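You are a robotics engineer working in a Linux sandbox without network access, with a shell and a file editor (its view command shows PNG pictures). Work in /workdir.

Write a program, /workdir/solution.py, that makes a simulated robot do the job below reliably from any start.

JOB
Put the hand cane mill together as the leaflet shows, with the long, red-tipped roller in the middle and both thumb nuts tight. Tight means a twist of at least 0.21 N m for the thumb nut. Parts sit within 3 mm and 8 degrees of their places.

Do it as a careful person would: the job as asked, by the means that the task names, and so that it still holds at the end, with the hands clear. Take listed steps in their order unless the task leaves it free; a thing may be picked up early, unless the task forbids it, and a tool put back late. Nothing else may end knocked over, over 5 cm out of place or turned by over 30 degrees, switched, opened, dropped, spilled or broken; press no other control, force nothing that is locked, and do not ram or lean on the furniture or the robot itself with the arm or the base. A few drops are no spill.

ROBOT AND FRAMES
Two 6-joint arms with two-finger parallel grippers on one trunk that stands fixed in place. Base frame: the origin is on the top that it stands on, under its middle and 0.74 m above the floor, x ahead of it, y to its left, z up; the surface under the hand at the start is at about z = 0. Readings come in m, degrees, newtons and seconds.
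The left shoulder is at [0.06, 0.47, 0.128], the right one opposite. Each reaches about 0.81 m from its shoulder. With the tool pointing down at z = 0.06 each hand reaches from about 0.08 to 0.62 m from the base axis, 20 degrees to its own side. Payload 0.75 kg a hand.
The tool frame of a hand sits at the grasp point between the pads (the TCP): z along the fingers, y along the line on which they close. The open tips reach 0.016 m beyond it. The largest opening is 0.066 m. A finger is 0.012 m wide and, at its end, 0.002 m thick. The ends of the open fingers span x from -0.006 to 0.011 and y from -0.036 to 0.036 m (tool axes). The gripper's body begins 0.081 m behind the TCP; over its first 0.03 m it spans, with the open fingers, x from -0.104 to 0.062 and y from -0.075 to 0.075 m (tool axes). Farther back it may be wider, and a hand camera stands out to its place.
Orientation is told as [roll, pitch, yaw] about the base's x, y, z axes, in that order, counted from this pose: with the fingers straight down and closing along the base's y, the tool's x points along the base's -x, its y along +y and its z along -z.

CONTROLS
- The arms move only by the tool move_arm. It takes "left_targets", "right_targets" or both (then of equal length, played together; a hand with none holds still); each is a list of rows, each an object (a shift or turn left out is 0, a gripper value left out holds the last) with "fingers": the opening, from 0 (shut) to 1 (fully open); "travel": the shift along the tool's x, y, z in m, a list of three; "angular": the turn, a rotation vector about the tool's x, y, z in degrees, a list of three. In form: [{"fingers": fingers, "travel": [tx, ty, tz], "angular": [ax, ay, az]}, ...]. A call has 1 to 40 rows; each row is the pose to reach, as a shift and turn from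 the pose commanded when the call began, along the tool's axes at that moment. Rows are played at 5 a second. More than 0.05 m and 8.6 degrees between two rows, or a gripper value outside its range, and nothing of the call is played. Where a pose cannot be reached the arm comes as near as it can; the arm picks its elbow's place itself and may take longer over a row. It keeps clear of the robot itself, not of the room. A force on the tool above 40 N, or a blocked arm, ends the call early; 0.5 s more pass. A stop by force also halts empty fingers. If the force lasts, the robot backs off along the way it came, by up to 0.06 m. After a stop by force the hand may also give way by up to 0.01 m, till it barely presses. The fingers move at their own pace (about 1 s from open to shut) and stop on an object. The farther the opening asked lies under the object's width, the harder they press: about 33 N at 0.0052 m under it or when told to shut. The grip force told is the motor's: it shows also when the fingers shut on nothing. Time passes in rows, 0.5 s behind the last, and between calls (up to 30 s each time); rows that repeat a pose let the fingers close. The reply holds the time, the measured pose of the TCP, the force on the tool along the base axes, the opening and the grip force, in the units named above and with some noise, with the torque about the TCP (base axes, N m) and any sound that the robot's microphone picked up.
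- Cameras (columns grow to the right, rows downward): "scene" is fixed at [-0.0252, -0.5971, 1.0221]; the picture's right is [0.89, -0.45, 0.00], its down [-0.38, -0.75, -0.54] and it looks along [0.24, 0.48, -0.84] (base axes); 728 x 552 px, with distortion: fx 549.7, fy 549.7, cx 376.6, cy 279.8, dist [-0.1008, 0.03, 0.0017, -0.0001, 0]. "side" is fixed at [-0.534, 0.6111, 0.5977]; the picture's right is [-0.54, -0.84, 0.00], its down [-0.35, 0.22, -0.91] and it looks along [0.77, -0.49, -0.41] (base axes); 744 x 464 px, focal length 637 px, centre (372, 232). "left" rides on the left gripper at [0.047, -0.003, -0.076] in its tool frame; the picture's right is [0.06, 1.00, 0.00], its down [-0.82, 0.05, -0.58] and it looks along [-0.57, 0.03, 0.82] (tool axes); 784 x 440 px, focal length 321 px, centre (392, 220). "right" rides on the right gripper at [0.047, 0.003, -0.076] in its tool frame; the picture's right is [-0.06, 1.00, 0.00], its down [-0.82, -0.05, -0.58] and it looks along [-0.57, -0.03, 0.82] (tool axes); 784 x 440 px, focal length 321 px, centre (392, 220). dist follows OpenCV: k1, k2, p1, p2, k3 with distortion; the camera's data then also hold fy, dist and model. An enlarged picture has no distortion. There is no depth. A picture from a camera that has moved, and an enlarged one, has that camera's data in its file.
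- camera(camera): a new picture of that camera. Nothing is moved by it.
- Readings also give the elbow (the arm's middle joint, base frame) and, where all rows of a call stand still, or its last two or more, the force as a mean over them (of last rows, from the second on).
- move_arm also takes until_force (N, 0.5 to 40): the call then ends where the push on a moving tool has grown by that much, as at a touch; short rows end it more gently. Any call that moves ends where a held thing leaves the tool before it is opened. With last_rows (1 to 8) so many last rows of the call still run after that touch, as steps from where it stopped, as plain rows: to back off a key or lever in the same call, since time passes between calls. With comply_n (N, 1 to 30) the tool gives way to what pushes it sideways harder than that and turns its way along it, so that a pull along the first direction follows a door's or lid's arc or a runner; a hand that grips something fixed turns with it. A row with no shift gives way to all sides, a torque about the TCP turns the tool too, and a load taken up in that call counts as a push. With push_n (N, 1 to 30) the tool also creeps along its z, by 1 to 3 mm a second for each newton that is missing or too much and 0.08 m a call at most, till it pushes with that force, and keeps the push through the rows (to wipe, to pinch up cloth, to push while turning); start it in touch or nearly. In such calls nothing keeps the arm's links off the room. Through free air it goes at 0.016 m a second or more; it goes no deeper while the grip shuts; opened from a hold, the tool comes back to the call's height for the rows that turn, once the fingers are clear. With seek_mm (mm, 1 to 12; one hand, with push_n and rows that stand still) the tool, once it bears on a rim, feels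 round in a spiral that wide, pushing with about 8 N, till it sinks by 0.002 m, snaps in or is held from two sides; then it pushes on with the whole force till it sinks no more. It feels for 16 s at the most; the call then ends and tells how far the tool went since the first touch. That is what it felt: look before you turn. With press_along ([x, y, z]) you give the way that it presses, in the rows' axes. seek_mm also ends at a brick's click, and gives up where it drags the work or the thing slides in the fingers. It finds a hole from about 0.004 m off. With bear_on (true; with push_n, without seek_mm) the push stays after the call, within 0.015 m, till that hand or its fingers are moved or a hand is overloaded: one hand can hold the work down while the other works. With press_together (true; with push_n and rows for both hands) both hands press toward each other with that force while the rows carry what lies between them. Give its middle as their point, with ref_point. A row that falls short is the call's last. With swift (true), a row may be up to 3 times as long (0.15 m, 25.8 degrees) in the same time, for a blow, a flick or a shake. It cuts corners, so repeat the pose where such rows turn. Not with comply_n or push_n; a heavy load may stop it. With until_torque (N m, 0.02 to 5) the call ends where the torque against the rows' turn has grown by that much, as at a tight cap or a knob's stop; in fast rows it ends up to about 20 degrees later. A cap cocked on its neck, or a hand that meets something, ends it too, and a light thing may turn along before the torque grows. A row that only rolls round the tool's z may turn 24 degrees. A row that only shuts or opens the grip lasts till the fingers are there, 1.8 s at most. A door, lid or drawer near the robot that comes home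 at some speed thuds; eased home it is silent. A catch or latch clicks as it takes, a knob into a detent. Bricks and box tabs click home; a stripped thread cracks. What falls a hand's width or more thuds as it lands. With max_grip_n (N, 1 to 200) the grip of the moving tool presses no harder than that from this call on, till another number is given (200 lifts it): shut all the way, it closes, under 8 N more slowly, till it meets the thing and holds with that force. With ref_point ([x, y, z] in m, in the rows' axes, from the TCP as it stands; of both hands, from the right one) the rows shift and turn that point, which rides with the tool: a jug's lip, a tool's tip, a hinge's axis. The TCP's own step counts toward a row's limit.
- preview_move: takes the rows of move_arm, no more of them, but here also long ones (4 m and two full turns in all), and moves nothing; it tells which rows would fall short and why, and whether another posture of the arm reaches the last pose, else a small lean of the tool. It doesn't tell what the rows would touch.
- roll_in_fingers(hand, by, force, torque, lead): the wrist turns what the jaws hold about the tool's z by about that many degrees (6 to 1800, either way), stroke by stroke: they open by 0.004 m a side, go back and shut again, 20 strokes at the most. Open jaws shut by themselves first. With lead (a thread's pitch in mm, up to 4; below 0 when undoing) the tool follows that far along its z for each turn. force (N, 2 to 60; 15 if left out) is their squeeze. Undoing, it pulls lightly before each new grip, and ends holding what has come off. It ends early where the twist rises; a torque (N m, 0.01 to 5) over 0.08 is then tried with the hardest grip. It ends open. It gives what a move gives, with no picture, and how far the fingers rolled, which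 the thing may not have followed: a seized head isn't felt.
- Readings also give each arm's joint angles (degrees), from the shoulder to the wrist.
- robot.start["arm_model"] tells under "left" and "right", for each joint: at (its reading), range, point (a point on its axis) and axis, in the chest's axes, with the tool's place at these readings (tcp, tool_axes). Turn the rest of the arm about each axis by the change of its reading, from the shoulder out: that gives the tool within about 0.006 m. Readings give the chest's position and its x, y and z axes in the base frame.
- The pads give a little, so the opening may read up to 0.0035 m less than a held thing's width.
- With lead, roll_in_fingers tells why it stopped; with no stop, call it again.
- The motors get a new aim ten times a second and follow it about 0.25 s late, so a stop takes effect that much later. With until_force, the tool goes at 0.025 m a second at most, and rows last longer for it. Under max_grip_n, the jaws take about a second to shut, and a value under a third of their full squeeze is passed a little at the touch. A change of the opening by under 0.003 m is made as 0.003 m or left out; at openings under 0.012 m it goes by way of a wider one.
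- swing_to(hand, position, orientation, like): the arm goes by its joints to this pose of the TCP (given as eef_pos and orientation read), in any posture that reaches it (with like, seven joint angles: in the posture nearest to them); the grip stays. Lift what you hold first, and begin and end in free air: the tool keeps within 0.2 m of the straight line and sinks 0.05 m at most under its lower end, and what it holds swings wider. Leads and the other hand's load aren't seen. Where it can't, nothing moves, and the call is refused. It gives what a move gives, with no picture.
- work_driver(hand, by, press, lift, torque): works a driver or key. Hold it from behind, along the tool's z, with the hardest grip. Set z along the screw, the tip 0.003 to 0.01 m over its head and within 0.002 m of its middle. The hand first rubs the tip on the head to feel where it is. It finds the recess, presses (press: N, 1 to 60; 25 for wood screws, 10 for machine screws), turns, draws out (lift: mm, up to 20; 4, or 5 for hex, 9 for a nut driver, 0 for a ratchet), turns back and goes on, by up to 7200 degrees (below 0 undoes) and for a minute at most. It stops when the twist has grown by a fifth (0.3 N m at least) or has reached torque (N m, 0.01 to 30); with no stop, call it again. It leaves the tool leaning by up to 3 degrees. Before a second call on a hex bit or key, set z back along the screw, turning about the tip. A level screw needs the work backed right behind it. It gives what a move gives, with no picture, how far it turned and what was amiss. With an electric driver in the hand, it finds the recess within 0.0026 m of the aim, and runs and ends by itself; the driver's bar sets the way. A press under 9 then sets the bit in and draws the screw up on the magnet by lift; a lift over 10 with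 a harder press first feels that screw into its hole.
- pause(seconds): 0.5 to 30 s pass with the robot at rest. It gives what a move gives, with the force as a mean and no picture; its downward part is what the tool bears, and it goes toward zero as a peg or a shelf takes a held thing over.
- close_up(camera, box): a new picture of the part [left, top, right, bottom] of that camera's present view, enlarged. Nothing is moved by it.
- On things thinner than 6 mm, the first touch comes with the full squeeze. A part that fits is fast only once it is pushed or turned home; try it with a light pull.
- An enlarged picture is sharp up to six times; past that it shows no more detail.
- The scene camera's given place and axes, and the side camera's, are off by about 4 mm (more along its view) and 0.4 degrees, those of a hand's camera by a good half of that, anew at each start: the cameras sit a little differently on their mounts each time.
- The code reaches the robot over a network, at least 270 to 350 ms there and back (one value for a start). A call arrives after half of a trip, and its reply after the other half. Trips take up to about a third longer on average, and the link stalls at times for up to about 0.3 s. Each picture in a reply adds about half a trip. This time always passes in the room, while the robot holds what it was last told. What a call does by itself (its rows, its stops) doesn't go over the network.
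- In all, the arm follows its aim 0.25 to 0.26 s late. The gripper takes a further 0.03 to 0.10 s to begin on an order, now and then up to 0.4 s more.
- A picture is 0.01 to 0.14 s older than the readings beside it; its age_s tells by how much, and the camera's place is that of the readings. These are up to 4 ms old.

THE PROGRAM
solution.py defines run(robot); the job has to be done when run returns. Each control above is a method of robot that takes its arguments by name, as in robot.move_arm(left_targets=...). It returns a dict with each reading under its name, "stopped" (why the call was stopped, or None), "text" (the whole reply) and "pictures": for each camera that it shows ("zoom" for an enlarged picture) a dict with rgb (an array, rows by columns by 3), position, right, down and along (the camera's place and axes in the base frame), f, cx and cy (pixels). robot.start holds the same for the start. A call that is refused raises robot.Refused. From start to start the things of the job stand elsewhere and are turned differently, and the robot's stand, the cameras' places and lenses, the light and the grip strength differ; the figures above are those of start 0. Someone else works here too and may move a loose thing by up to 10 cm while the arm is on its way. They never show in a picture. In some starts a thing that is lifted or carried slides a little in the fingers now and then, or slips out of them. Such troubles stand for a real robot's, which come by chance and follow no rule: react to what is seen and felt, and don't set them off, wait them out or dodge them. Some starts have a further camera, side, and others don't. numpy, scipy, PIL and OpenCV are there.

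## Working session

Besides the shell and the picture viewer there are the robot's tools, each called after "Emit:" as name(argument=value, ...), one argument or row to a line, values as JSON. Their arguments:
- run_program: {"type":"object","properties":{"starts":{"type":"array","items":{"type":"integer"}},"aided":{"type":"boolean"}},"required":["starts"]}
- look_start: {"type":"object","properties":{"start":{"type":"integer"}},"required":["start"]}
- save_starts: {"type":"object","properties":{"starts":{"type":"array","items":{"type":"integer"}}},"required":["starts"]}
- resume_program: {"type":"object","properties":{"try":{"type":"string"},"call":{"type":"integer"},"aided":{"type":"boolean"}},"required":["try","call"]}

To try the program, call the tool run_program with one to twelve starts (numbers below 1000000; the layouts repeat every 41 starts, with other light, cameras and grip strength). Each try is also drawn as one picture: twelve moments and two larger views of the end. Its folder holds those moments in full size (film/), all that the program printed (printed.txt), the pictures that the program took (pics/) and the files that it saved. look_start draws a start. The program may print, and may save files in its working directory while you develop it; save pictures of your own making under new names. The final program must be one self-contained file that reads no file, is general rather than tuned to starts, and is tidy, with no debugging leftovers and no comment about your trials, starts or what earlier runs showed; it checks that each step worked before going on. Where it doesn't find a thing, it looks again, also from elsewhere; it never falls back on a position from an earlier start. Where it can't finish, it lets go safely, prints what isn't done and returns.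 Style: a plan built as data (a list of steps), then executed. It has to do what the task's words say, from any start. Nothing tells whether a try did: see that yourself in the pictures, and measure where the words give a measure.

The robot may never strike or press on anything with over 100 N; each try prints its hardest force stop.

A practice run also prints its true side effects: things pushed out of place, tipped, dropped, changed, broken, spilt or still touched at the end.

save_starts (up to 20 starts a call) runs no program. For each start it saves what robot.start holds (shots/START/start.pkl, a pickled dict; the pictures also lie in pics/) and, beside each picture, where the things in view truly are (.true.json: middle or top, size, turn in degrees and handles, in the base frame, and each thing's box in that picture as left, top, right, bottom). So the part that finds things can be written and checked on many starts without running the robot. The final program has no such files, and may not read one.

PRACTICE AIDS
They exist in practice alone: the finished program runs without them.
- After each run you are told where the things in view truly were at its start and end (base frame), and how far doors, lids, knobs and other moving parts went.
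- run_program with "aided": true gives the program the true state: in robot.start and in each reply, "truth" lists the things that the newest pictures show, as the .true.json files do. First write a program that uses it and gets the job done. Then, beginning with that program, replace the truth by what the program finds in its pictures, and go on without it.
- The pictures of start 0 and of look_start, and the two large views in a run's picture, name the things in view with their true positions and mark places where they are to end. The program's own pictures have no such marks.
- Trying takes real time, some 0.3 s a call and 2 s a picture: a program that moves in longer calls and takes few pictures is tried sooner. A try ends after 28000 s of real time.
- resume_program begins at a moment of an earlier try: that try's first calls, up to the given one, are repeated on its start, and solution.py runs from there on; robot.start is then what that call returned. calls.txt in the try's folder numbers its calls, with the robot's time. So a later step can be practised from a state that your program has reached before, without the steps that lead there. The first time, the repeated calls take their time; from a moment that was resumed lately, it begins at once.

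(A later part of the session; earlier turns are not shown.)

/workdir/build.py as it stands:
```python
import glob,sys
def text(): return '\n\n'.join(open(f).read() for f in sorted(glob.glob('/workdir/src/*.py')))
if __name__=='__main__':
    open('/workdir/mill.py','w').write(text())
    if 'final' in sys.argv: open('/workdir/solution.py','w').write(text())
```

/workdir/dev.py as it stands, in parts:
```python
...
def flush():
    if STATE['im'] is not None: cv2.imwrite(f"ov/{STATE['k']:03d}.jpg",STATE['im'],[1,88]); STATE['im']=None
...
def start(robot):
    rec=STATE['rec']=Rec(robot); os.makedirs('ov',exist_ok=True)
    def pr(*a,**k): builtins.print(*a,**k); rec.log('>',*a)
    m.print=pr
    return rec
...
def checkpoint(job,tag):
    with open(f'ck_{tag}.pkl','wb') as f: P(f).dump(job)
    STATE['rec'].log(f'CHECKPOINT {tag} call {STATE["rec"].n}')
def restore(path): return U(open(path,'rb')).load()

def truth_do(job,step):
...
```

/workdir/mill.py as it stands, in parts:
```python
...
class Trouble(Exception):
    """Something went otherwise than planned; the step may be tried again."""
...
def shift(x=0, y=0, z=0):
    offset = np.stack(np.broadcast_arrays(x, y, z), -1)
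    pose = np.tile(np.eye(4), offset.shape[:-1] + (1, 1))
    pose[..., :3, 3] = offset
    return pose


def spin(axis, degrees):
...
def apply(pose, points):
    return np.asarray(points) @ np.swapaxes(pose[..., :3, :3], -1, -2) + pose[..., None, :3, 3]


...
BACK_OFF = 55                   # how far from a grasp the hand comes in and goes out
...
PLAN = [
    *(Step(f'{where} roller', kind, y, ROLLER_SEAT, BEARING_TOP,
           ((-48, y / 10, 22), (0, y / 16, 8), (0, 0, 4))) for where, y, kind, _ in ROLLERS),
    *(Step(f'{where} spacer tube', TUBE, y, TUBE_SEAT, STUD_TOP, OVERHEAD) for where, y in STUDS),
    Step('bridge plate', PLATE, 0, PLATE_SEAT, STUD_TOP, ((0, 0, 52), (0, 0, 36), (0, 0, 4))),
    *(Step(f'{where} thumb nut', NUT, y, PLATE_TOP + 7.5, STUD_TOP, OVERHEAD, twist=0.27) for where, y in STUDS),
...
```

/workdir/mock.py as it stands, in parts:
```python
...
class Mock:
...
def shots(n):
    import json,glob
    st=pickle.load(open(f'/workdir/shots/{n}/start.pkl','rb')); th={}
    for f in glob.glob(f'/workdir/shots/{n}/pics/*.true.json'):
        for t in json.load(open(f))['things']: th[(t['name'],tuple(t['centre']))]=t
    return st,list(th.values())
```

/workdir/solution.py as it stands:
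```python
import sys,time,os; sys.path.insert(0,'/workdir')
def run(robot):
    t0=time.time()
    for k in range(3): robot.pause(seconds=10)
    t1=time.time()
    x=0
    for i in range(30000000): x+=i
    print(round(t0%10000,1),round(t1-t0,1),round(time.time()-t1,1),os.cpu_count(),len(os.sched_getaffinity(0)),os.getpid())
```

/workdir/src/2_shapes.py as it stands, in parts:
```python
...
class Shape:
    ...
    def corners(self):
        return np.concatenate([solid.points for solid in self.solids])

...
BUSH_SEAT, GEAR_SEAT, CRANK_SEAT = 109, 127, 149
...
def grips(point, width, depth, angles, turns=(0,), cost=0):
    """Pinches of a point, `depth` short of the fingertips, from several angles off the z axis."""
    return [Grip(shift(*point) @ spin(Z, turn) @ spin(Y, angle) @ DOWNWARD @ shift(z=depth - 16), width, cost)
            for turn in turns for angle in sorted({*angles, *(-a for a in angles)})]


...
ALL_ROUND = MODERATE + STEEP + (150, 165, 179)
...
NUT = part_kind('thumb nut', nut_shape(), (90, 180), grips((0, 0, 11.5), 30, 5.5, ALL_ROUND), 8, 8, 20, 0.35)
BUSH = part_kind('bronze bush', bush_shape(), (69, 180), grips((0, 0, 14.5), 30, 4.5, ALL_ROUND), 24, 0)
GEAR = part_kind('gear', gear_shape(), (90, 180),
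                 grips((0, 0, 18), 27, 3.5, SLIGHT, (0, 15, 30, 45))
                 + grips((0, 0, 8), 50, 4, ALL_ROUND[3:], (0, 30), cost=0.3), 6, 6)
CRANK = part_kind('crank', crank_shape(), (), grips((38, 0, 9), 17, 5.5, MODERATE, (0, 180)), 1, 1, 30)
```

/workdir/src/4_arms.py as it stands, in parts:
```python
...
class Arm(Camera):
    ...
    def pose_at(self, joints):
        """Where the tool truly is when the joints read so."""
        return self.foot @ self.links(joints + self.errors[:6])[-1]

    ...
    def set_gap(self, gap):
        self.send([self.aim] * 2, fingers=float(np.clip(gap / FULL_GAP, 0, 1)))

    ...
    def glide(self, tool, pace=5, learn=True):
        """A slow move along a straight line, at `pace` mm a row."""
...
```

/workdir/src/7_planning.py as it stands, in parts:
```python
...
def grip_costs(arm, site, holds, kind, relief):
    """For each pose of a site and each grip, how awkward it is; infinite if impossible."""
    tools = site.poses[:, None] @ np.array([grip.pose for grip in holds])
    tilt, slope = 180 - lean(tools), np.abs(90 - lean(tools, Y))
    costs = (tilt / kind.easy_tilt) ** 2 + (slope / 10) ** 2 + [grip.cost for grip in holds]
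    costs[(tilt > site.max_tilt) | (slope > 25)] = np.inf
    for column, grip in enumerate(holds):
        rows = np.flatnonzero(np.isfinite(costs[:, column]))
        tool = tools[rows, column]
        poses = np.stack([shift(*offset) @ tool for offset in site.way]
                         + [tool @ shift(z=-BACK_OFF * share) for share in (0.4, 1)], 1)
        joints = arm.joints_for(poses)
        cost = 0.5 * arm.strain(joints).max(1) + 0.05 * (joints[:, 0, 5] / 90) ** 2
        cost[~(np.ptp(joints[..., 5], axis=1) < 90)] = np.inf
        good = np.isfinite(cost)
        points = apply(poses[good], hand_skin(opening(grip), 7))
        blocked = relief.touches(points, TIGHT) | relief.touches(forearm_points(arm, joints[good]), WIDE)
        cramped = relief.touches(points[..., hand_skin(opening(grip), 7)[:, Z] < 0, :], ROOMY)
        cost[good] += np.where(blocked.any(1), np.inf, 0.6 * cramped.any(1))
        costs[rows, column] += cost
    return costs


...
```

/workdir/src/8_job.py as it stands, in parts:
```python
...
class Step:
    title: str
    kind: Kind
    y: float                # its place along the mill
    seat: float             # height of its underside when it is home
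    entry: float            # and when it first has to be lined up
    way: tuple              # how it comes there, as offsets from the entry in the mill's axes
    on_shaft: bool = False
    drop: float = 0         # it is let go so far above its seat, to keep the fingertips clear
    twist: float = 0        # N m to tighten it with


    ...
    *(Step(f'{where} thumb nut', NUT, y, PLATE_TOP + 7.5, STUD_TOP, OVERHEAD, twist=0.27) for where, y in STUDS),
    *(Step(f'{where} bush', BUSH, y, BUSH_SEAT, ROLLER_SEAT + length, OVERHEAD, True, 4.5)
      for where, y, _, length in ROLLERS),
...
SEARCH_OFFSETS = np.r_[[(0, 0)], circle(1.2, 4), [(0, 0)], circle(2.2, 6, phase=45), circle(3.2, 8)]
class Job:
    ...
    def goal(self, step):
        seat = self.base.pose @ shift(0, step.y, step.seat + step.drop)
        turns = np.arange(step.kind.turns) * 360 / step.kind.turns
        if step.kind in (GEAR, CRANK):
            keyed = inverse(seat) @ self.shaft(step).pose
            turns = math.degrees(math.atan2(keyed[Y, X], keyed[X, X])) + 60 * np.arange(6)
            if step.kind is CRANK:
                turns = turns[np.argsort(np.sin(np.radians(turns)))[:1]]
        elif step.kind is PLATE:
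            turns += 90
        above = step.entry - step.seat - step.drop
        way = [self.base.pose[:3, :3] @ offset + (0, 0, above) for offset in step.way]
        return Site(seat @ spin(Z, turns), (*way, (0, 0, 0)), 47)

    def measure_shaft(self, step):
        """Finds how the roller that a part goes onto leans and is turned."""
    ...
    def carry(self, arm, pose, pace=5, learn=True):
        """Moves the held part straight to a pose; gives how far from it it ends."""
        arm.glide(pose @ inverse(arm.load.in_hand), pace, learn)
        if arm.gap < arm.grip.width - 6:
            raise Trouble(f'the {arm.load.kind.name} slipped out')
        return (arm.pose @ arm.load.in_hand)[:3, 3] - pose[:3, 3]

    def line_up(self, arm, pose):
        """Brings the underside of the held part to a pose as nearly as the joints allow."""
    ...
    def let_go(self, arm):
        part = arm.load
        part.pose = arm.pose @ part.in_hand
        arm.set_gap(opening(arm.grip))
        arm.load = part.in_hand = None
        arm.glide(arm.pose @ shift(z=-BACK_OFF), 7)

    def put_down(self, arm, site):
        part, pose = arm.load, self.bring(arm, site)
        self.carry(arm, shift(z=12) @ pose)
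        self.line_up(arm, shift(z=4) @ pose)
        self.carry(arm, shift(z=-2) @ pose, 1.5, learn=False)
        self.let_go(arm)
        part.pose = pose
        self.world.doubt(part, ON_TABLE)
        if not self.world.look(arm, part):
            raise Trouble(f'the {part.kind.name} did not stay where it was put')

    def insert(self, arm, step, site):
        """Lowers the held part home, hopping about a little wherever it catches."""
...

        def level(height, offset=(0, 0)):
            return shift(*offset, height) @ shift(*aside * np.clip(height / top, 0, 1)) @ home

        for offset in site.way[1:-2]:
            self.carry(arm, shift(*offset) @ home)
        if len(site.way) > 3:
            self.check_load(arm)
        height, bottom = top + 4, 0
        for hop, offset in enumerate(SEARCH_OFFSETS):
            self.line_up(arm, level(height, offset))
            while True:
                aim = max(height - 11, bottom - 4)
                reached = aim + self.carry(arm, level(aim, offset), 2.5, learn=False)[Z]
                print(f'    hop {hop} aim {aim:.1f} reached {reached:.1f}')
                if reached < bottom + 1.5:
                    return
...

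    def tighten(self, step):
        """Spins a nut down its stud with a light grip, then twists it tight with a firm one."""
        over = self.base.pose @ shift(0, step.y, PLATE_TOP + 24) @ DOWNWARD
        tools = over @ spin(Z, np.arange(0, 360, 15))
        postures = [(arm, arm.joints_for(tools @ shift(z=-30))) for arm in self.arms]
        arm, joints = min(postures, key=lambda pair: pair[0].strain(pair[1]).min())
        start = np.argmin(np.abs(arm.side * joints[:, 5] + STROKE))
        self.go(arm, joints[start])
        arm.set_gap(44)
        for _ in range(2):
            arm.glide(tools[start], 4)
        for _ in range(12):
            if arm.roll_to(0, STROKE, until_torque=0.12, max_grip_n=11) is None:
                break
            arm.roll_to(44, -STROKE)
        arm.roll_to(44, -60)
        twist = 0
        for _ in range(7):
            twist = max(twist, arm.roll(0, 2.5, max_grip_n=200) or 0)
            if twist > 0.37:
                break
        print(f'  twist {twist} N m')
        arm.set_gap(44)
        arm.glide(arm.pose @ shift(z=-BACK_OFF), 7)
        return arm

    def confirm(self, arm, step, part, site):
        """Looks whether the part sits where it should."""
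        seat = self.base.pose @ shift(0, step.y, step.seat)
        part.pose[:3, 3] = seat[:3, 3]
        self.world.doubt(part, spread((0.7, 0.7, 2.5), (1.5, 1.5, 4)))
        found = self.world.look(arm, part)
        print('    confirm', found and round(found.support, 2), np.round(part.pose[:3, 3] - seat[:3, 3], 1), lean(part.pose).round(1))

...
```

```bash
cd /workdir; python3 - <<'E'
import re
p='src/8_job.py'; s=open(p).read()
s=s.replace("""    drop: float = 0         # it is let go so far above its seat, to keep the fingertips clear
""","""    slack: float = 4        # it may be let go so far above its seat, where the fingertips land
""")
s=s.replace("OVERHEAD, True, 4.5)","OVERHEAD, True, 7)")
s=s.replace("step.seat + step.drop","step.seat").replace(" - step.drop","")
old=s[s.index("        height, bottom = top + 4, 0"):s.index("    def tighten")]
new='''        height = top + 4
        for hop, offset in enumerate(SEARCH_OFFSETS):
            self.line_up(arm, level(height, offset))
            wiggles = [9, -9, 0] * (step.kind in (GEAR, CRANK))
            while True:
                aim = max(height - 11, -4)
                reached = aim + self.carry(arm, level(aim, offset), 2.5, learn=False)[Z]
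                print(f'    hop {hop} aim {aim:.1f} reached {reached:.1f}')
                while reached > max(height - 2, step.slack) and wiggles:
                    turn = spin(Z, wiggles.pop(0))
                    reached = aim + self.carry(arm, level(aim, offset) @ turn, 2.5, learn=False)[Z]
                    print(f'      wiggle reached {reached:.1f}')
                    if reached <= height - 2:
                        home = home @ turn
                if reached < 1.5 or reached > height - 2:
                    break
                height = reached
            if reached < step.slack:
                return
            height = reached + 4
        raise Trouble(f'the {part.kind.name} will not go home')

    def press(self, arm, step):
        """Pushes a part down its shaft with the fingertips; gives how far above its seat it ends."""
        top = apply(self.base.pose, (0, step.y, step.seat + step.kind.shape.corners[:, Z].max()))[0]
        if step.kind is CRANK:
            top[Z] = CRANK_SEAT + 18
        tool = arm.pose
        tool[:3, 3] = top - 16 * tool[:3, Z] + (0, 0, 6.5 * abs(tool[Z, X]))
        arm.glide(shift(z=12) @ tool, 4)
        arm.set_gap(19)
        arm.glide(shift(z=-7) @ tool, 2.5, learn=False)
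        left = arm.pose[Z, 3] - tool[Z, 3]
        print('    pressed', round(left, 1))
        arm.glide(shift(z=12) @ tool, 4)
        arm.set_gap(44)
        arm.glide(tool @ shift(z=-BACK_OFF), 7)
        return left

'''
s=s.replace(old,new)
s=s.replace("""        self.let_go(arm)
        self.confirm(arm, step, part, goal)
""","""        if step.kind is CRANK:
            pose = arm.pose @ part.in_hand
            self.carry(arm, shift(*pose[:3, 3]) @ spin(Z, -90) @ shift(*-self.base.pose[:3, 3]) @ self.base.pose, learn=False)
        self.let_go(arm)
        self.confirm(arm, step, part, goal)
        if step.on_shaft:
            self.press(arm, step)
            self.confirm(arm, step, part, goal)
""")
open(p,'w').write(s)
p='src/2_shapes.py'; s=open(p).read()
s=s.replace("grips((0, 0, 14.5), 30, 4.5, ALL_ROUND)","grips((0, 0, 15), 30, 3.5, ALL_ROUND)")
open(p,'w').write(s)
E
python3 build.py; cat runs/030_start3/solution.py 2>/dev/null || ls runs/030_start3
```

```text
import sys; sys.path.insert(0,'/workdir')
import dev
from dev import *
def run(robot):
    robot=dev.start(robot); robot.n=333
    try:
        job=restore('/workdir/runs/029_start3/ck_7.pkl'); w=job.world
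        oc=Job.carry; n=[0]
        def carry(s,arm,pose,*a,**k):
            r=oc(s,arm,pose,*a,**k)
            if k.get('learn') is False:
                d=robot.camera(camera=arm.name); n[0]+=1
                cv2.imwrite(f'c{n[0]}.jpg',d['pictures'][arm.name]['rgb'][...,::-1])
                print((arm.pose@arm.load.in_hand)[:3,3],arm.pose[:3,3],[(t['centre'],t['tilt']) for t in d['truth'] if t['name']=='bronze bush' and t['centre'][2]>.05])
                if n[0]>=6: raise Trouble('stop')
            return r
        Job.carry=carry
        truth_do(job,PLAN[8])
    except Trouble: 
        arm=[a for a in job.arms if a.load][0]; job.let_go(arm); d=robot.camera(camera=arm.name); cv2.imwrite(f'c9.jpg',d['pictures'][arm.name]['rgb'][...,::-1])
        print([(t['centre'],t['tilt']) for t in d['truth'] if t['name']=='bronze bush' and t['centre'][2]>.05])
    except Exception: traceback.print_exc(file=sys.stdout)
    flush()
```

```bash
cd /workdir; cat > solution.py <<'E'
import sys; sys.path.insert(0,'/workdir')
import dev
from dev import *
def run(robot):
    robot=dev.start(robot); robot.n=333
    try:
        job=restore('/workdir/runs/029_start3/ck_7.pkl'); w=job.world
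        for i in range(8,15):
            truth_do(job,PLAN[i]); checkpoint(job,i)
            d=robot.camera(camera='scene')
            print([(np.round(np.array(t['centre'])*1000,1).tolist(),t['tilt'],t['yaw']) for t in d['truth'] if t['name']==PLAN[i].kind.name and t['centre'][2]>.05])
    except Exception: traceback.print_exc(file=sys.stdout)
    flush()
E
```

```text
(no output)
```

Emit:
resume_program(
  try="029_start3",
  call=333,
  aided=true,
)

```text
start 3: the program ran to its end; ended at 928 s after 4 calls; force stops 0; side effects: none; picture: runs/032_start3/film.png
truly, at the start (base frame, m): bronze bush middle [0.337, 0.299, 0.009], turned -28.0 degrees; short roller middle [0.51, 0.262, 0.064], turned -41.0 degrees; gear middle [0.114, -0.116, 0.011], turned -138.0 degrees; bronze bush middle [0.1, -0.031, 0.009], turned 95.0 degrees; long roller middle [0.29, 0.158, 0.075], turned 177.0 degrees; gear middle [0.382, -0.231, 0.011], turned -100.0 degrees; bronze bush middle [0.191, 0.099, 0.009], turned 44.0 degrees; short roller middle [0.277, 0.445, 0.064], turned 122.0 degrees; gear middle [0.187, -0.405, 0.011], turned -5.0 degrees; spacer tube middle [0.425, 0.175, 0.062], turned -90.0 degrees; spacer tube middle [0.425, 0.125, 0.062], turned -90.0 degrees; bridge plate middle [0.434, -0.048, 0.006], turned -79.0 degrees; crank middle [0.194, -0.053, 0.037], turned 77.0 degrees; thumb nut middle [0.197, -0.198, 0.009], turned -109.0 degrees; thumb nut middle [0.46, -0.384, 0.009], turned -144.0 degrees; draining block middle [0.425, 0.265, 0.02], turned -90.0 degrees
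truly, at the end (base frame, m): bronze bush middle [0.337, 0.299, 0.009], turned -28.0 degrees; short roller middle [0.3, -0.1, 0.084], turned -102.0 degrees; gear middle [0.114, -0.116, 0.011], turned -138.0 degrees; bronze bush middle [0.1, -0.031, 0.009], turned 95.0 degrees; long roller middle [0.3, -0.05, 0.095], turned 166.0 degrees; bronze bush middle [0.191, 0.099, 0.009], turned 44.0 degrees; short roller middle [0.3, 0.0, 0.084], turned 48.0 degrees; gear middle [0.187, -0.405, 0.011], turned -5.0 degrees; spacer tube middle [0.3, 0.055, 0.07], turned -126.0 degrees; spacer tube middle [0.3, -0.155, 0.07], turned -120.0 degrees; bridge plate middle [0.3, -0.049, 0.115], turned -90.0 degrees; crank middle [0.194, -0.053, 0.037], turned 77.0 degrees; thumb nut middle [0.3, 0.055, 0.13], turned -155.0 degrees; thumb nut middle [0.3, -0.155, 0.13], turned -113.0 degrees; leaflet middle [0.621, -0.053, 0.133], turned -94.0 degrees; draining block middle [0.425, 0.265, 0.02], turned -90.0 degrees
middle bush
TROUBLE cannot get at a bronze bush
Traceback (most recent call last):
  File "solution.py", line 9, in run
    truth_do(job,PLAN[i]); checkpoint(job,i)
    ~~~~~~~~^^^^^^^^^^^^^
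  File "/workdir/dev.py", line 75, in truth_do
    try: return job.do(step)
                ~~~~~~^^^^^^
  File "/workdir/mill.py", line 1455, in do
    arm = self.pick(step)
  File "/workdir/mill.py", line 1279, in pick
    raise Trouble(f'cannot get at a {step.kind.name}')
mill.Trouble: cannot get at a bronze bush
```

```bash
cd /workdir; python3 - <<'E'
p='src/7_planning.py'; s=open(p).read()
s=s.replace("+ [tool @ shift(z=-BACK_OFF * share) for share in (0.4, 1)], 1)","+ [shift(*site.way[-1]) @ tool @ shift(z=-BACK_OFF * share) for share in (0.4, 1)], 1)")
open(p,'w').write(s)
p='src/8_job.py'; s=open(p).read()
s=s.replace("(*way, (0, 0, 0)), 47)","(*way, (0, 0, step.slack - 3)), 47)")
open(p,'w').write(s)
E
python3 build.py
```

```text
(no output)
```

Emit:
resume_program(
  try="029_start3",
  call=333,
  aided=true,
)

```text
start 3: the program ran to its end; ended at 1622 s after 283 calls; force stops 0; side effects: none; picture: runs/033_start3/film.png
truly, at the start (base frame, m): bronze bush middle [0.337, 0.299, 0.009], turned -28.0 degrees; short roller middle [0.51, 0.262, 0.064], turned -41.0 degrees; gear middle [0.114, -0.116, 0.011], turned -138.0 degrees; bronze bush middle [0.1, -0.031, 0.009], turned 95.0 degrees; long roller middle [0.29, 0.158, 0.075], turned 177.0 degrees; gear middle [0.382, -0.231, 0.011], turned -100.0 degrees; bronze bush middle [0.191, 0.099, 0.009], turned 44.0 degrees; short roller middle [0.277, 0.445, 0.064], turned 122.0 degrees; gear middle [0.187, -0.405, 0.011], turned -5.0 degrees; spacer tube middle [0.425, 0.175, 0.062], turned -90.0 degrees; spacer tube middle [0.425, 0.125, 0.062], turned -90.0 degrees; bridge plate middle [0.434, -0.048, 0.006], turned -79.0 degrees; crank middle [0.194, -0.053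, 0.037], turned 77.0 degrees; thumb nut middle [0.197, -0.198, 0.009], turned -109.0 degrees; thumb nut middle [0.46, -0.384, 0.009], turned -144.0 degrees; draining block middle [0.425, 0.265, 0.02], turned -90.0 degrees
truly, at the end (base frame, m): bronze bush middle [0.3, -0.05, 0.118], turned -58.0 degrees; short roller middle [0.3, -0.099, 0.084], turned -102.0 degrees; gear middle [0.301, -0.099, 0.138], turned 138.0 degrees; bronze bush middle [0.3, -0.099, 0.118], turned -164.0 degrees; long roller middle [0.3, -0.05, 0.095], turned 152.0 degrees; gear middle [0.3, -0.05, 0.138], turned -20.0 degrees; bronze bush middle [0.3, 0.0, 0.118], turned 45.0 degrees; short roller middle [0.3, 0.0, 0.084], turned 48.0 degrees; gear middle [0.3, 0.0, 0.138], turned 169.0 degrees; spacer tube middle [0.3, 0.055, 0.07], turned -126.0 degrees; bridge plate middle [0.3, -0.049, 0.115], turned -90.0 degrees; crank middle [0.302, -0.103, 0.184], turned -88.0 degrees; thumb nut middle [0.3, 0.055, 0.13], turned -155.0 degrees; thumb nut middle [0.3, -0.155, 0.13], turned -113.0 degrees; leaflet middle [0.621, -0.053, 0.133], turned -94.0 degrees; draining block middle [0.425, 0.265, 0.02], turned -90.0 degrees
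 0.3  0.4 -0.6] 1.0
[([300.0, -50.0, 118.0], 0, -58.0), ([300.0, -99.0, 118.0], 0, -164.0), ([301.0, 0.0, 118.0], 0, 45.0)]
middle gear
  picking with the right hand
    in hand [0.05 1.02 0.16] 0.3498676497740121
    in hand [0.05 1.03 0.16] 0.22233305892160615
    in hand [0.05 1.09 0.16] 0.18085990158485288
    hop 0 aim 36.5 reached 37.2
    hop 0 aim 26.2 reached 22.7
    hop 0 aim 11.7 reached 8.4
    hop 0 aim -2.6 reached 0.7
    confirm 0.69 [ 0.4 -0.4  1.6] 0.3
    pressed -0.9
    confirm 0.65 [0.4 0.2 1.7] 0.2
[([300.0, -49.0, 138.0], 0, -14.0)]
left gear
  picking with the right hand
    in hand [ 0.32 -0.23 -0.59] 6.767115461978335
    in hand [ 0.34 -0.2  -0.58] 6.879646039177885
    in hand [ 0.24 -0.32 -0.51] 6.8923203917294416
    hop 0 aim 15.5 reached 13.6
    hop 0 aim 2.6 reached 2.2
    hop 0 aim -4.0 reached 0.5
    confirm 0.71 [0.6 0.3 1.4] 0.3
    pressed -1.3
    confirm 0.73 [0.5 0.3 1.1] 0.1
[([300.0, -49.0, 138.0], 0, -14.0), ([300.0, 0.0, 138.0], 0, 169.0)]
right gear
  picking with the right hand
    in hand [1.27 2.24 0.77] 14.059677048647927
    in hand [1.27 2.24 0.8 ] 13.930870209207285
    in hand [1.32 2.25 0.78] 13.999598510670864
    hop 0 aim 15.5 reached 16.0
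    hop 0 aim 5.0 reached 5.8
    hop 0 aim -4.0 reached 0.3
    confirm 0.78 [ 0.5 -0.2  0.9] 0.4
    pressed -0.3
    confirm 0.78 [ 0.7 -0.   0.9] 0.4
[([301.0, -99.0, 138.0], 0, 138.0), ([300.0, -49.0, 138.0], 0, -14.0), ([300.0, 0.0, 138.0], 0, 169.0)]
crank
  picking with the right hand
    in hand [-0.29 -0.47 -0.55] 13.263638591924519
    in hand [-0.24 -0.46 -0.54] 13.296233598957144
    in hand [-0.3  -0.44 -0.23] 14.003656517013923
    hop 0 aim 14.5 reached 15.4
    hop 0 aim 4.4 reached 3.7
    hop 0 aim -4.0 reached -1.0
    confirm 0.67 [0.3 0.4 0.8] 2.2
    pressed -0.1
TROUBLE right arm cannot move straight there
Traceback (most recent call last):
  File "solution.py", line 9, in run
    truth_do(job,PLAN[i]); checkpoint(job,i)
    ~~~~~~~~^^^^^^^^^^^^^
  File "/workdir/dev.py", line 75, in truth_do
    try: return job.do(step)
                ~~~~~~^^^^^^
  File "/workdir/mill.py", line 1478, in do
    self.press(arm, step)
    ~~~~~~~~~~^^^^^^^^^^^
  File "/workdir/mill.py", line 1413, in press
    arm.glide(tool @ shift(z=-BACK_OFF), 7)
    ~~~~~~~~~^^^^^^^^^^^^^^^^^^^^^^^^^^^^^^
  File "/workdir/mill.py", line 821, in glide
    raise Trouble(f'{self.name} arm cannot move straight there')
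mill.Trouble: right arm cannot move straight there
```

```bash
cd /workdir; head -40 runs/033_start3/printed.txt; ls runs/033_start3 runs/033_start3/film; tail -12 runs/033_start3/log.txt | cut -c1-220
```

```text
middle bush
  picking with the right hand
TROUBLE the bronze bush is not where it was
middle bush
  picking with the left hand
    in hand [-0.75  1.24  0.28] 15.85645794984427
    in hand [-0.55  1.26  0.04] 15.743495420578796
    in hand [-0.54  1.27  0.16] 15.75945006926753
    hop 0 aim 54.5 reached 55.1
    hop 0 aim 44.1 reached 41.3
    hop 0 aim 30.3 reached 28.5
    hop 0 aim 17.5 reached 16.8
    hop 0 aim 5.8 reached 11.9
    hop 0 aim 0.9 reached 11.6
    hop 1 aim 4.6 reached 10.7
    hop 1 aim -0.3 reached 10.0
    hop 2 aim 3.0 reached 6.6
    hop 2 aim -4.0 reached 3.6
    hop 2 aim -4.0 reached 3.7
    confirm 0.71 [ 0.3  0.1 -0.3] 0.9
    pressed 2.9
    confirm 0.72 [ 0.5  0.1 -0.3] 1.0
[([300.0, -50.0, 118.0], 0, -58.0)]
left bush
  picking with the left hand
    in hand [ 3.08  1.04 -0.13] 8.800370110263657
    in hand [ 3.09  1.03 -0.16] 8.787364159946748
    in hand [ 3.05  1.04 -0.22] 9.074459499390628
    hop 0 aim 33.5 reached 33.8
    hop 0 aim 22.8 reached 23.1
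    hop 0 aim 12.1 reached 11.5
    hop 0 aim 0.5 reached 8.8
    hop 0 aim -2.2 reached 2.8
    hop 0 aim -4.0 reached 2.8
    confirm 0.68 [ 0.6  0.2 -0.5] 0.8
    pressed 2.7
    confirm 0.73 [ 0.5  0.1 -0.4] 0.6
[([300.0, -50.0, 118.0], 0, -58.0), ([300.0, 0.0, 118.0], 0, 45.0)]
right bush
  picking with the right hand
runs/033_start3:
calls.txt
ck_10.pkl
ck_11.pkl
ck_12.pkl
ck_13.pkl
ck_8.pkl
ck_9.pkl
film
film.png
log.txt
ov
pics
printed.txt
solution.py

runs/033_start3/film:
00_920s.png
01_949s.png
02_1054s.png
03_1095s.png
04_1153s.png
05_1251s.png
06_1297s.png
07_1375s.png
08_1448s.png
09_1460s.png
10_1542s.png
11_1622s.png
   gear: sup 0.40 sur 1.2 len 293 d [ 0.15 -0.27 -0.1  -0.05  0.    0.06]
   bridge plate: sup 0.55 sur 0.7 len 198 d [ 0.07 -0.1   0.01  0.06  0.04 -0.04]
   gear: sup 0.07 sur 0.1 len 76 d [ 0.01 -0.   -0.   -0.    0.   -0.  ]
   crank: sup 0.67 sur 1.8 len 864 d [ 0.28  0.25 -0.92  2.05  0.72 -2.25]
   >     confirm 0.67 [0.3 0.4 0.8] 2.2
612 [0.2+2.1] move_arm t=1613.8 r [295.9 -44.8 196.9] [ -0.2 -12.4 -90.6] gap 35.4 grip 0.0 F [-3.3, -4.9, -3.5]  
613 [0.0+0.8] move_arm t=1615.3 r [296.2 -44.5 194.3] [ -0.2 -12.4 -90.5] gap 19.4 grip 0.2 F [9.2, 19.5, 6.8]  
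614 [0.0+4.1] move_arm t=1618.3 r [296.  -44.8 183.3] [  0.4 -11.5 -91. ] gap 19.2 grip 0.1 F [9.4, 18.0, 13.9]  
   >     pressed -0.1
615 [0.0+3.3] move_arm t=1620.5 r [295.7 -45.4 198.2] [  0.1 -12.1 -91. ] gap 19.4 grip 0.1 F [-4.0, -7.7, -5.8]  
616 [0.0+0.7] move_arm t=1622.0 r [295.8 -45.3 198.4] [  0.1 -12.1 -91. ] gap 44.4 grip 0.1 F [-3.6, -4.2, -3.5]  
   > TROUBLE right arm cannot move straight there
```

View /workdir/runs/033_start3/film.png

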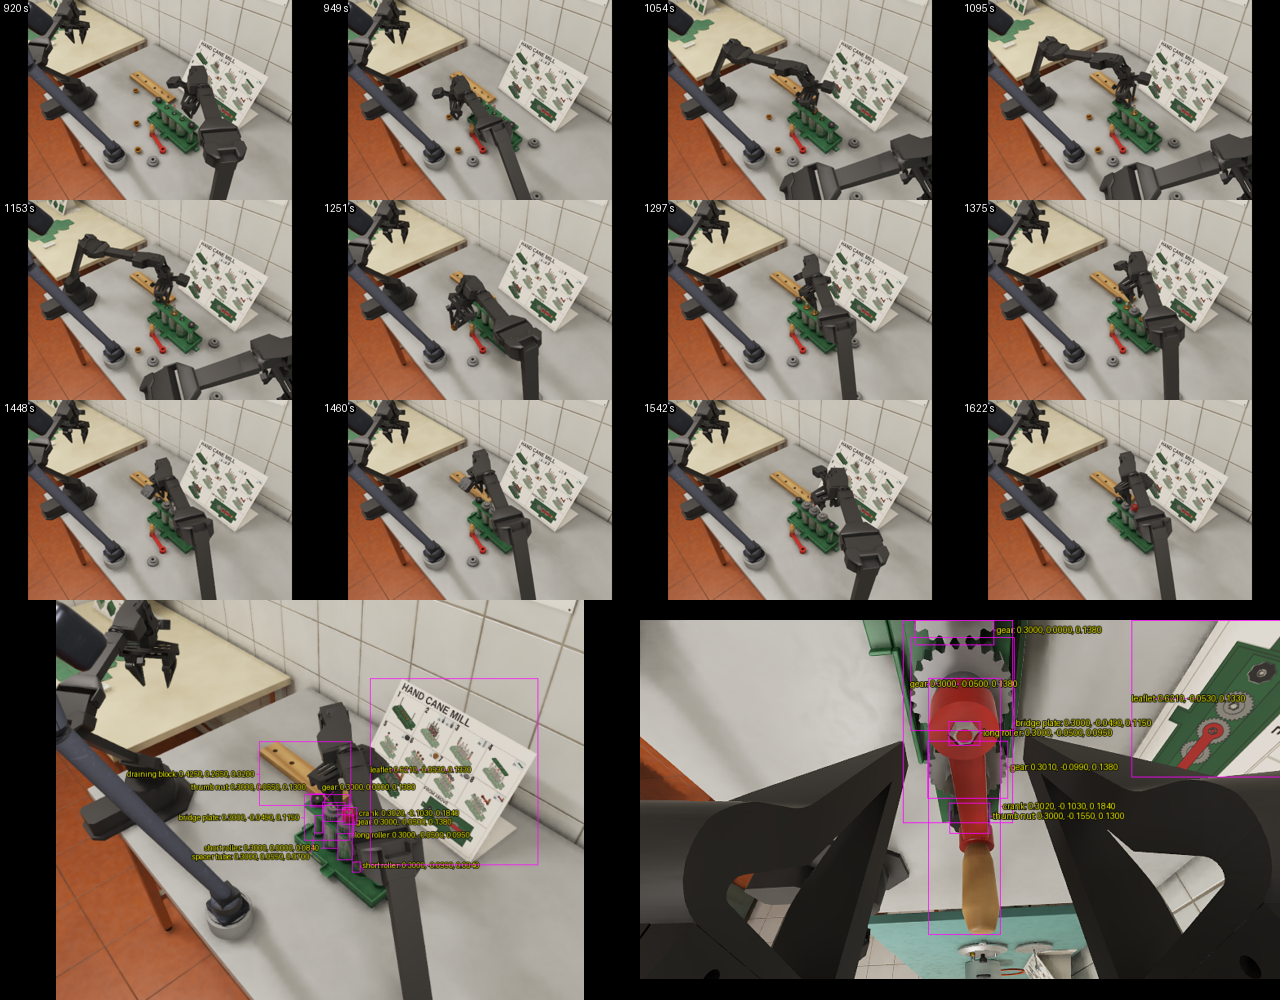

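```bash
cd /workdir; sed -n 40,52p runs/033_start3/printed.txt; python3 - <<'E'
import cv2,glob,numpy as np
ims=[]
for n in range(0,30):
    f=glob.glob(f'shots/{n}/pics/*scene.png')[0]; im=cv2.resize(cv2.imread(f),(320,240),interpolation=cv2.INTER_AREA); cv2.putText(im,str(n),(4,20),0,.7,(0,255,255),2); ims.append(im)
cv2.imwrite('tmp/v.jpg',np.vstack([np.hstack(ims[i:i+6]) for i in range(0,30,6)]),[1,90])
E
```

```text
  picking with the right hand
    in hand [-5.65 -3.36  0.22] 17.450694378824494
    in hand [-5.62 -3.31  0.27] 17.141577395553867
    in hand [-5.61 -3.31  0.31] 17.687219853430406
    hop 0 aim 33.5 reached 33.7
    hop 0 aim 22.7 reached 22.2
    hop 0 aim 11.2 reached 9.9
    hop 0 aim -1.1 reached 0.3
    confirm 0.72 [ 0.3  0.5 -0.7] 0.5
    pressed -0.9
    confirm 0.76 [ 0.3  0.4 -0.6] 1.0
[([300.0, -50.0, 118.0], 0, -58.0), ([300.0, -99.0, 118.0], 0, -164.0), ([301.0, 0.0, 118.0], 0, 45.0)]
middle gear
```

View /workdir/tmp/v.jpg

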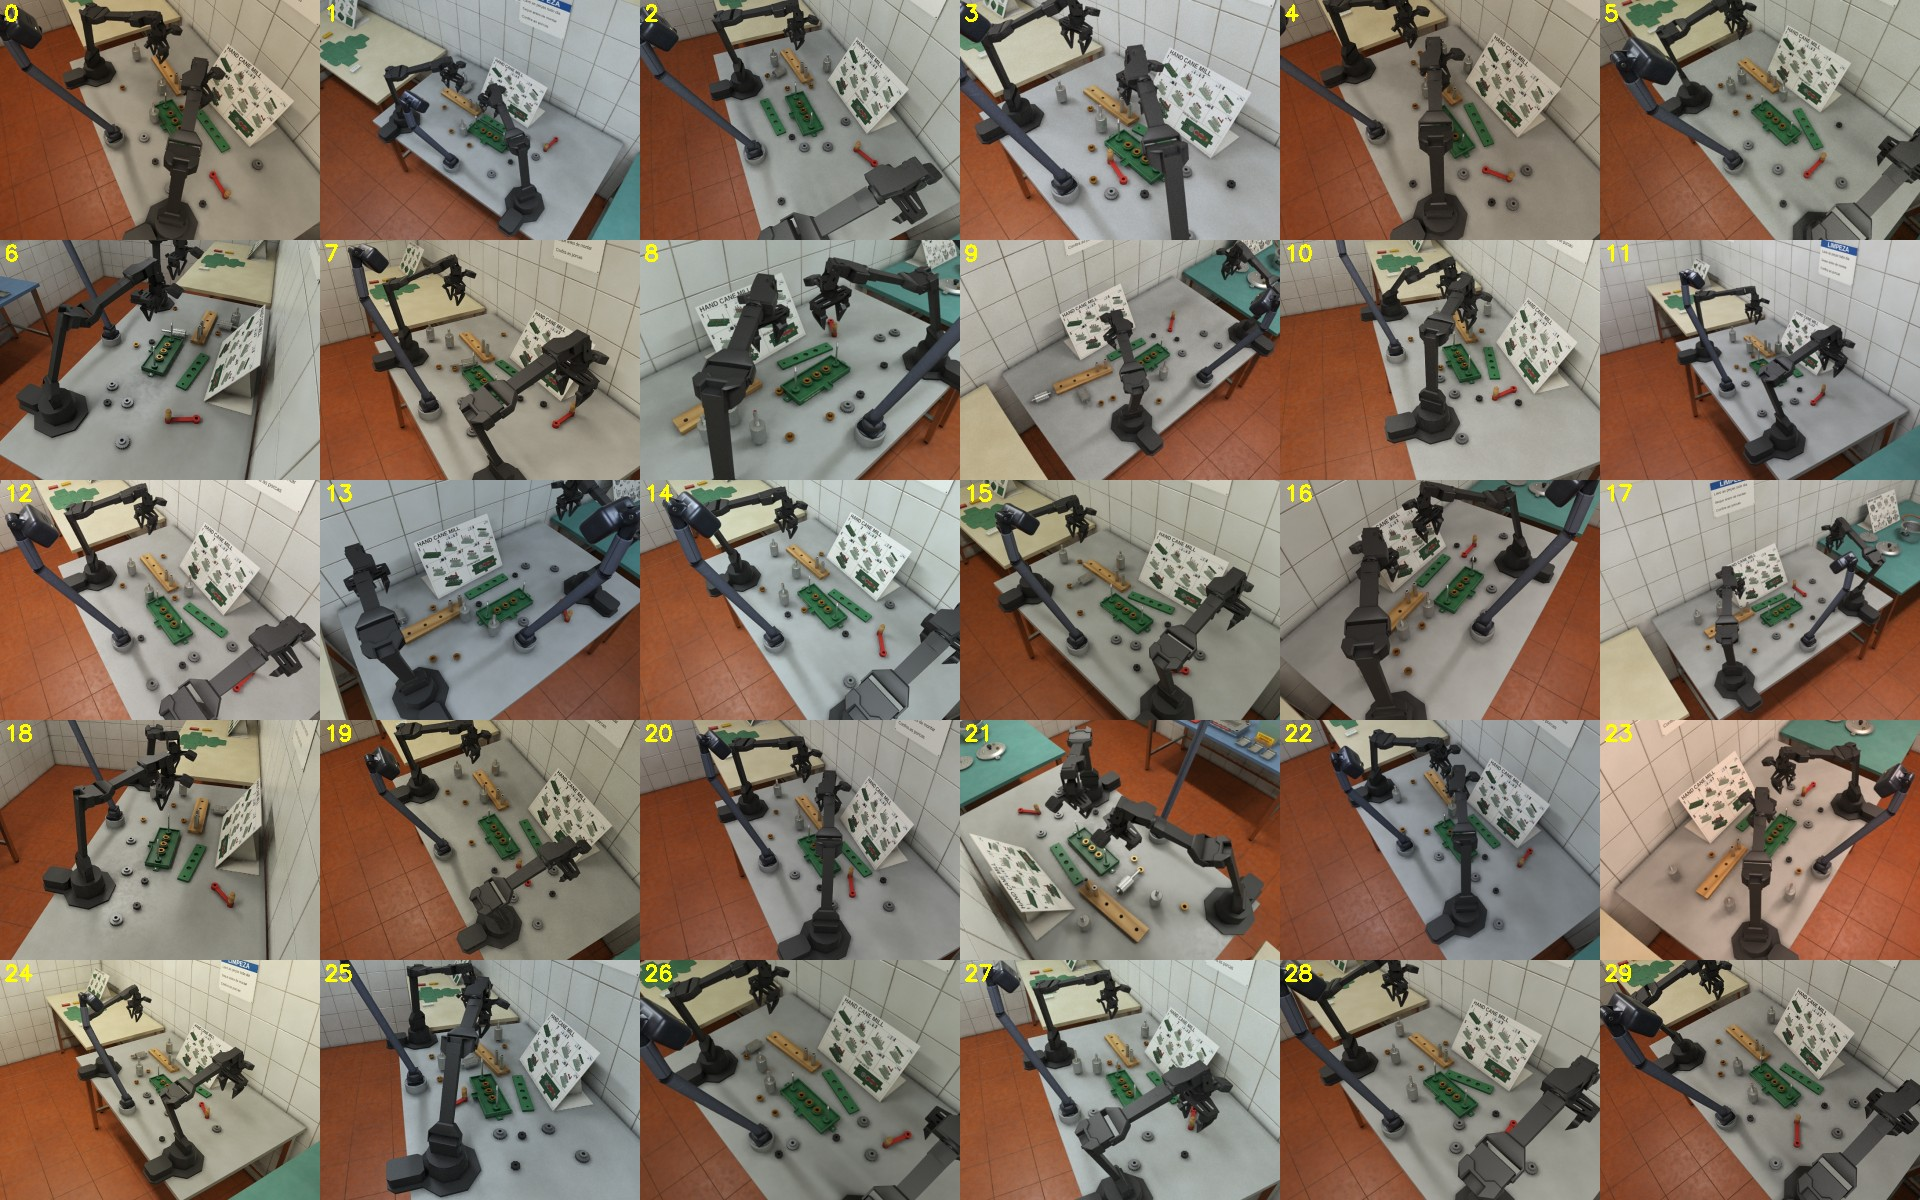

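```bash
cd /workdir; cat > t1.py <<'E'
from mock import *
import collections
odd=collections.defaultdict(list); P=[]
for n in range(30):
    st,th=shots(n); P.append(np.r_[st['left_eef_pos'],st['right_eef_pos']]*1000)
    c=collections.Counter(t['name'] for t in th)
    for t in th: odd[(t['name'],round(t['centre'][2]*1000),t['tilt'])].append(n)
for k,v in sorted(odd.items()): print(k,len(v),v if len(v)<10 else '')
P=np.array(P); print(P.min(0),P.max(0))
a=Arm(Mock(st),'left'); print(a.pose_at(PARKED))
print([ (n,np.round(P[n]).astype(int).tolist()) for n in range(30) if max(P[n,0],P[n,3])>400])
E
python3 t1.py
```

```text
('bridge plate', 6, 0) 30 
('bronze bush', 9, 0) 87 
('bronze bush', 9, 1) 1 [7]
('bronze bush', 9, 180) 1 [6]
('bronze bush', 12, 69) 1 [2]
('crank', 37, 0) 30 
('draining block', 20, 0) 30 
('gear', 11, 0) 90 
('leaflet', 133, 0) 1 [21]
('long roller', 24, 90) 6 [2, 6, 7, 15, 21, 25]
('long roller', 75, 0) 24 
('short roller', 24, 90) 8 [1, 6, 9, 9, 13, 18, 24, 26]
('short roller', 64, 0) 52 
('spacer tube', 62, 0) 60 
('thumb nut', 9, 0) 59 
[ 271.7   33.2  273.7  276.3 -470.2  273.1] [377.8 435.6 368.5 334.1 -44.8 326.6]
[[ -0.82  -0.57   0.   183.66]
 [ -0.57   0.82   0.   556.59]
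 [ -0.     0.    -1.   284.03]
 [  0.     0.     0.     1.  ]]
[]
```

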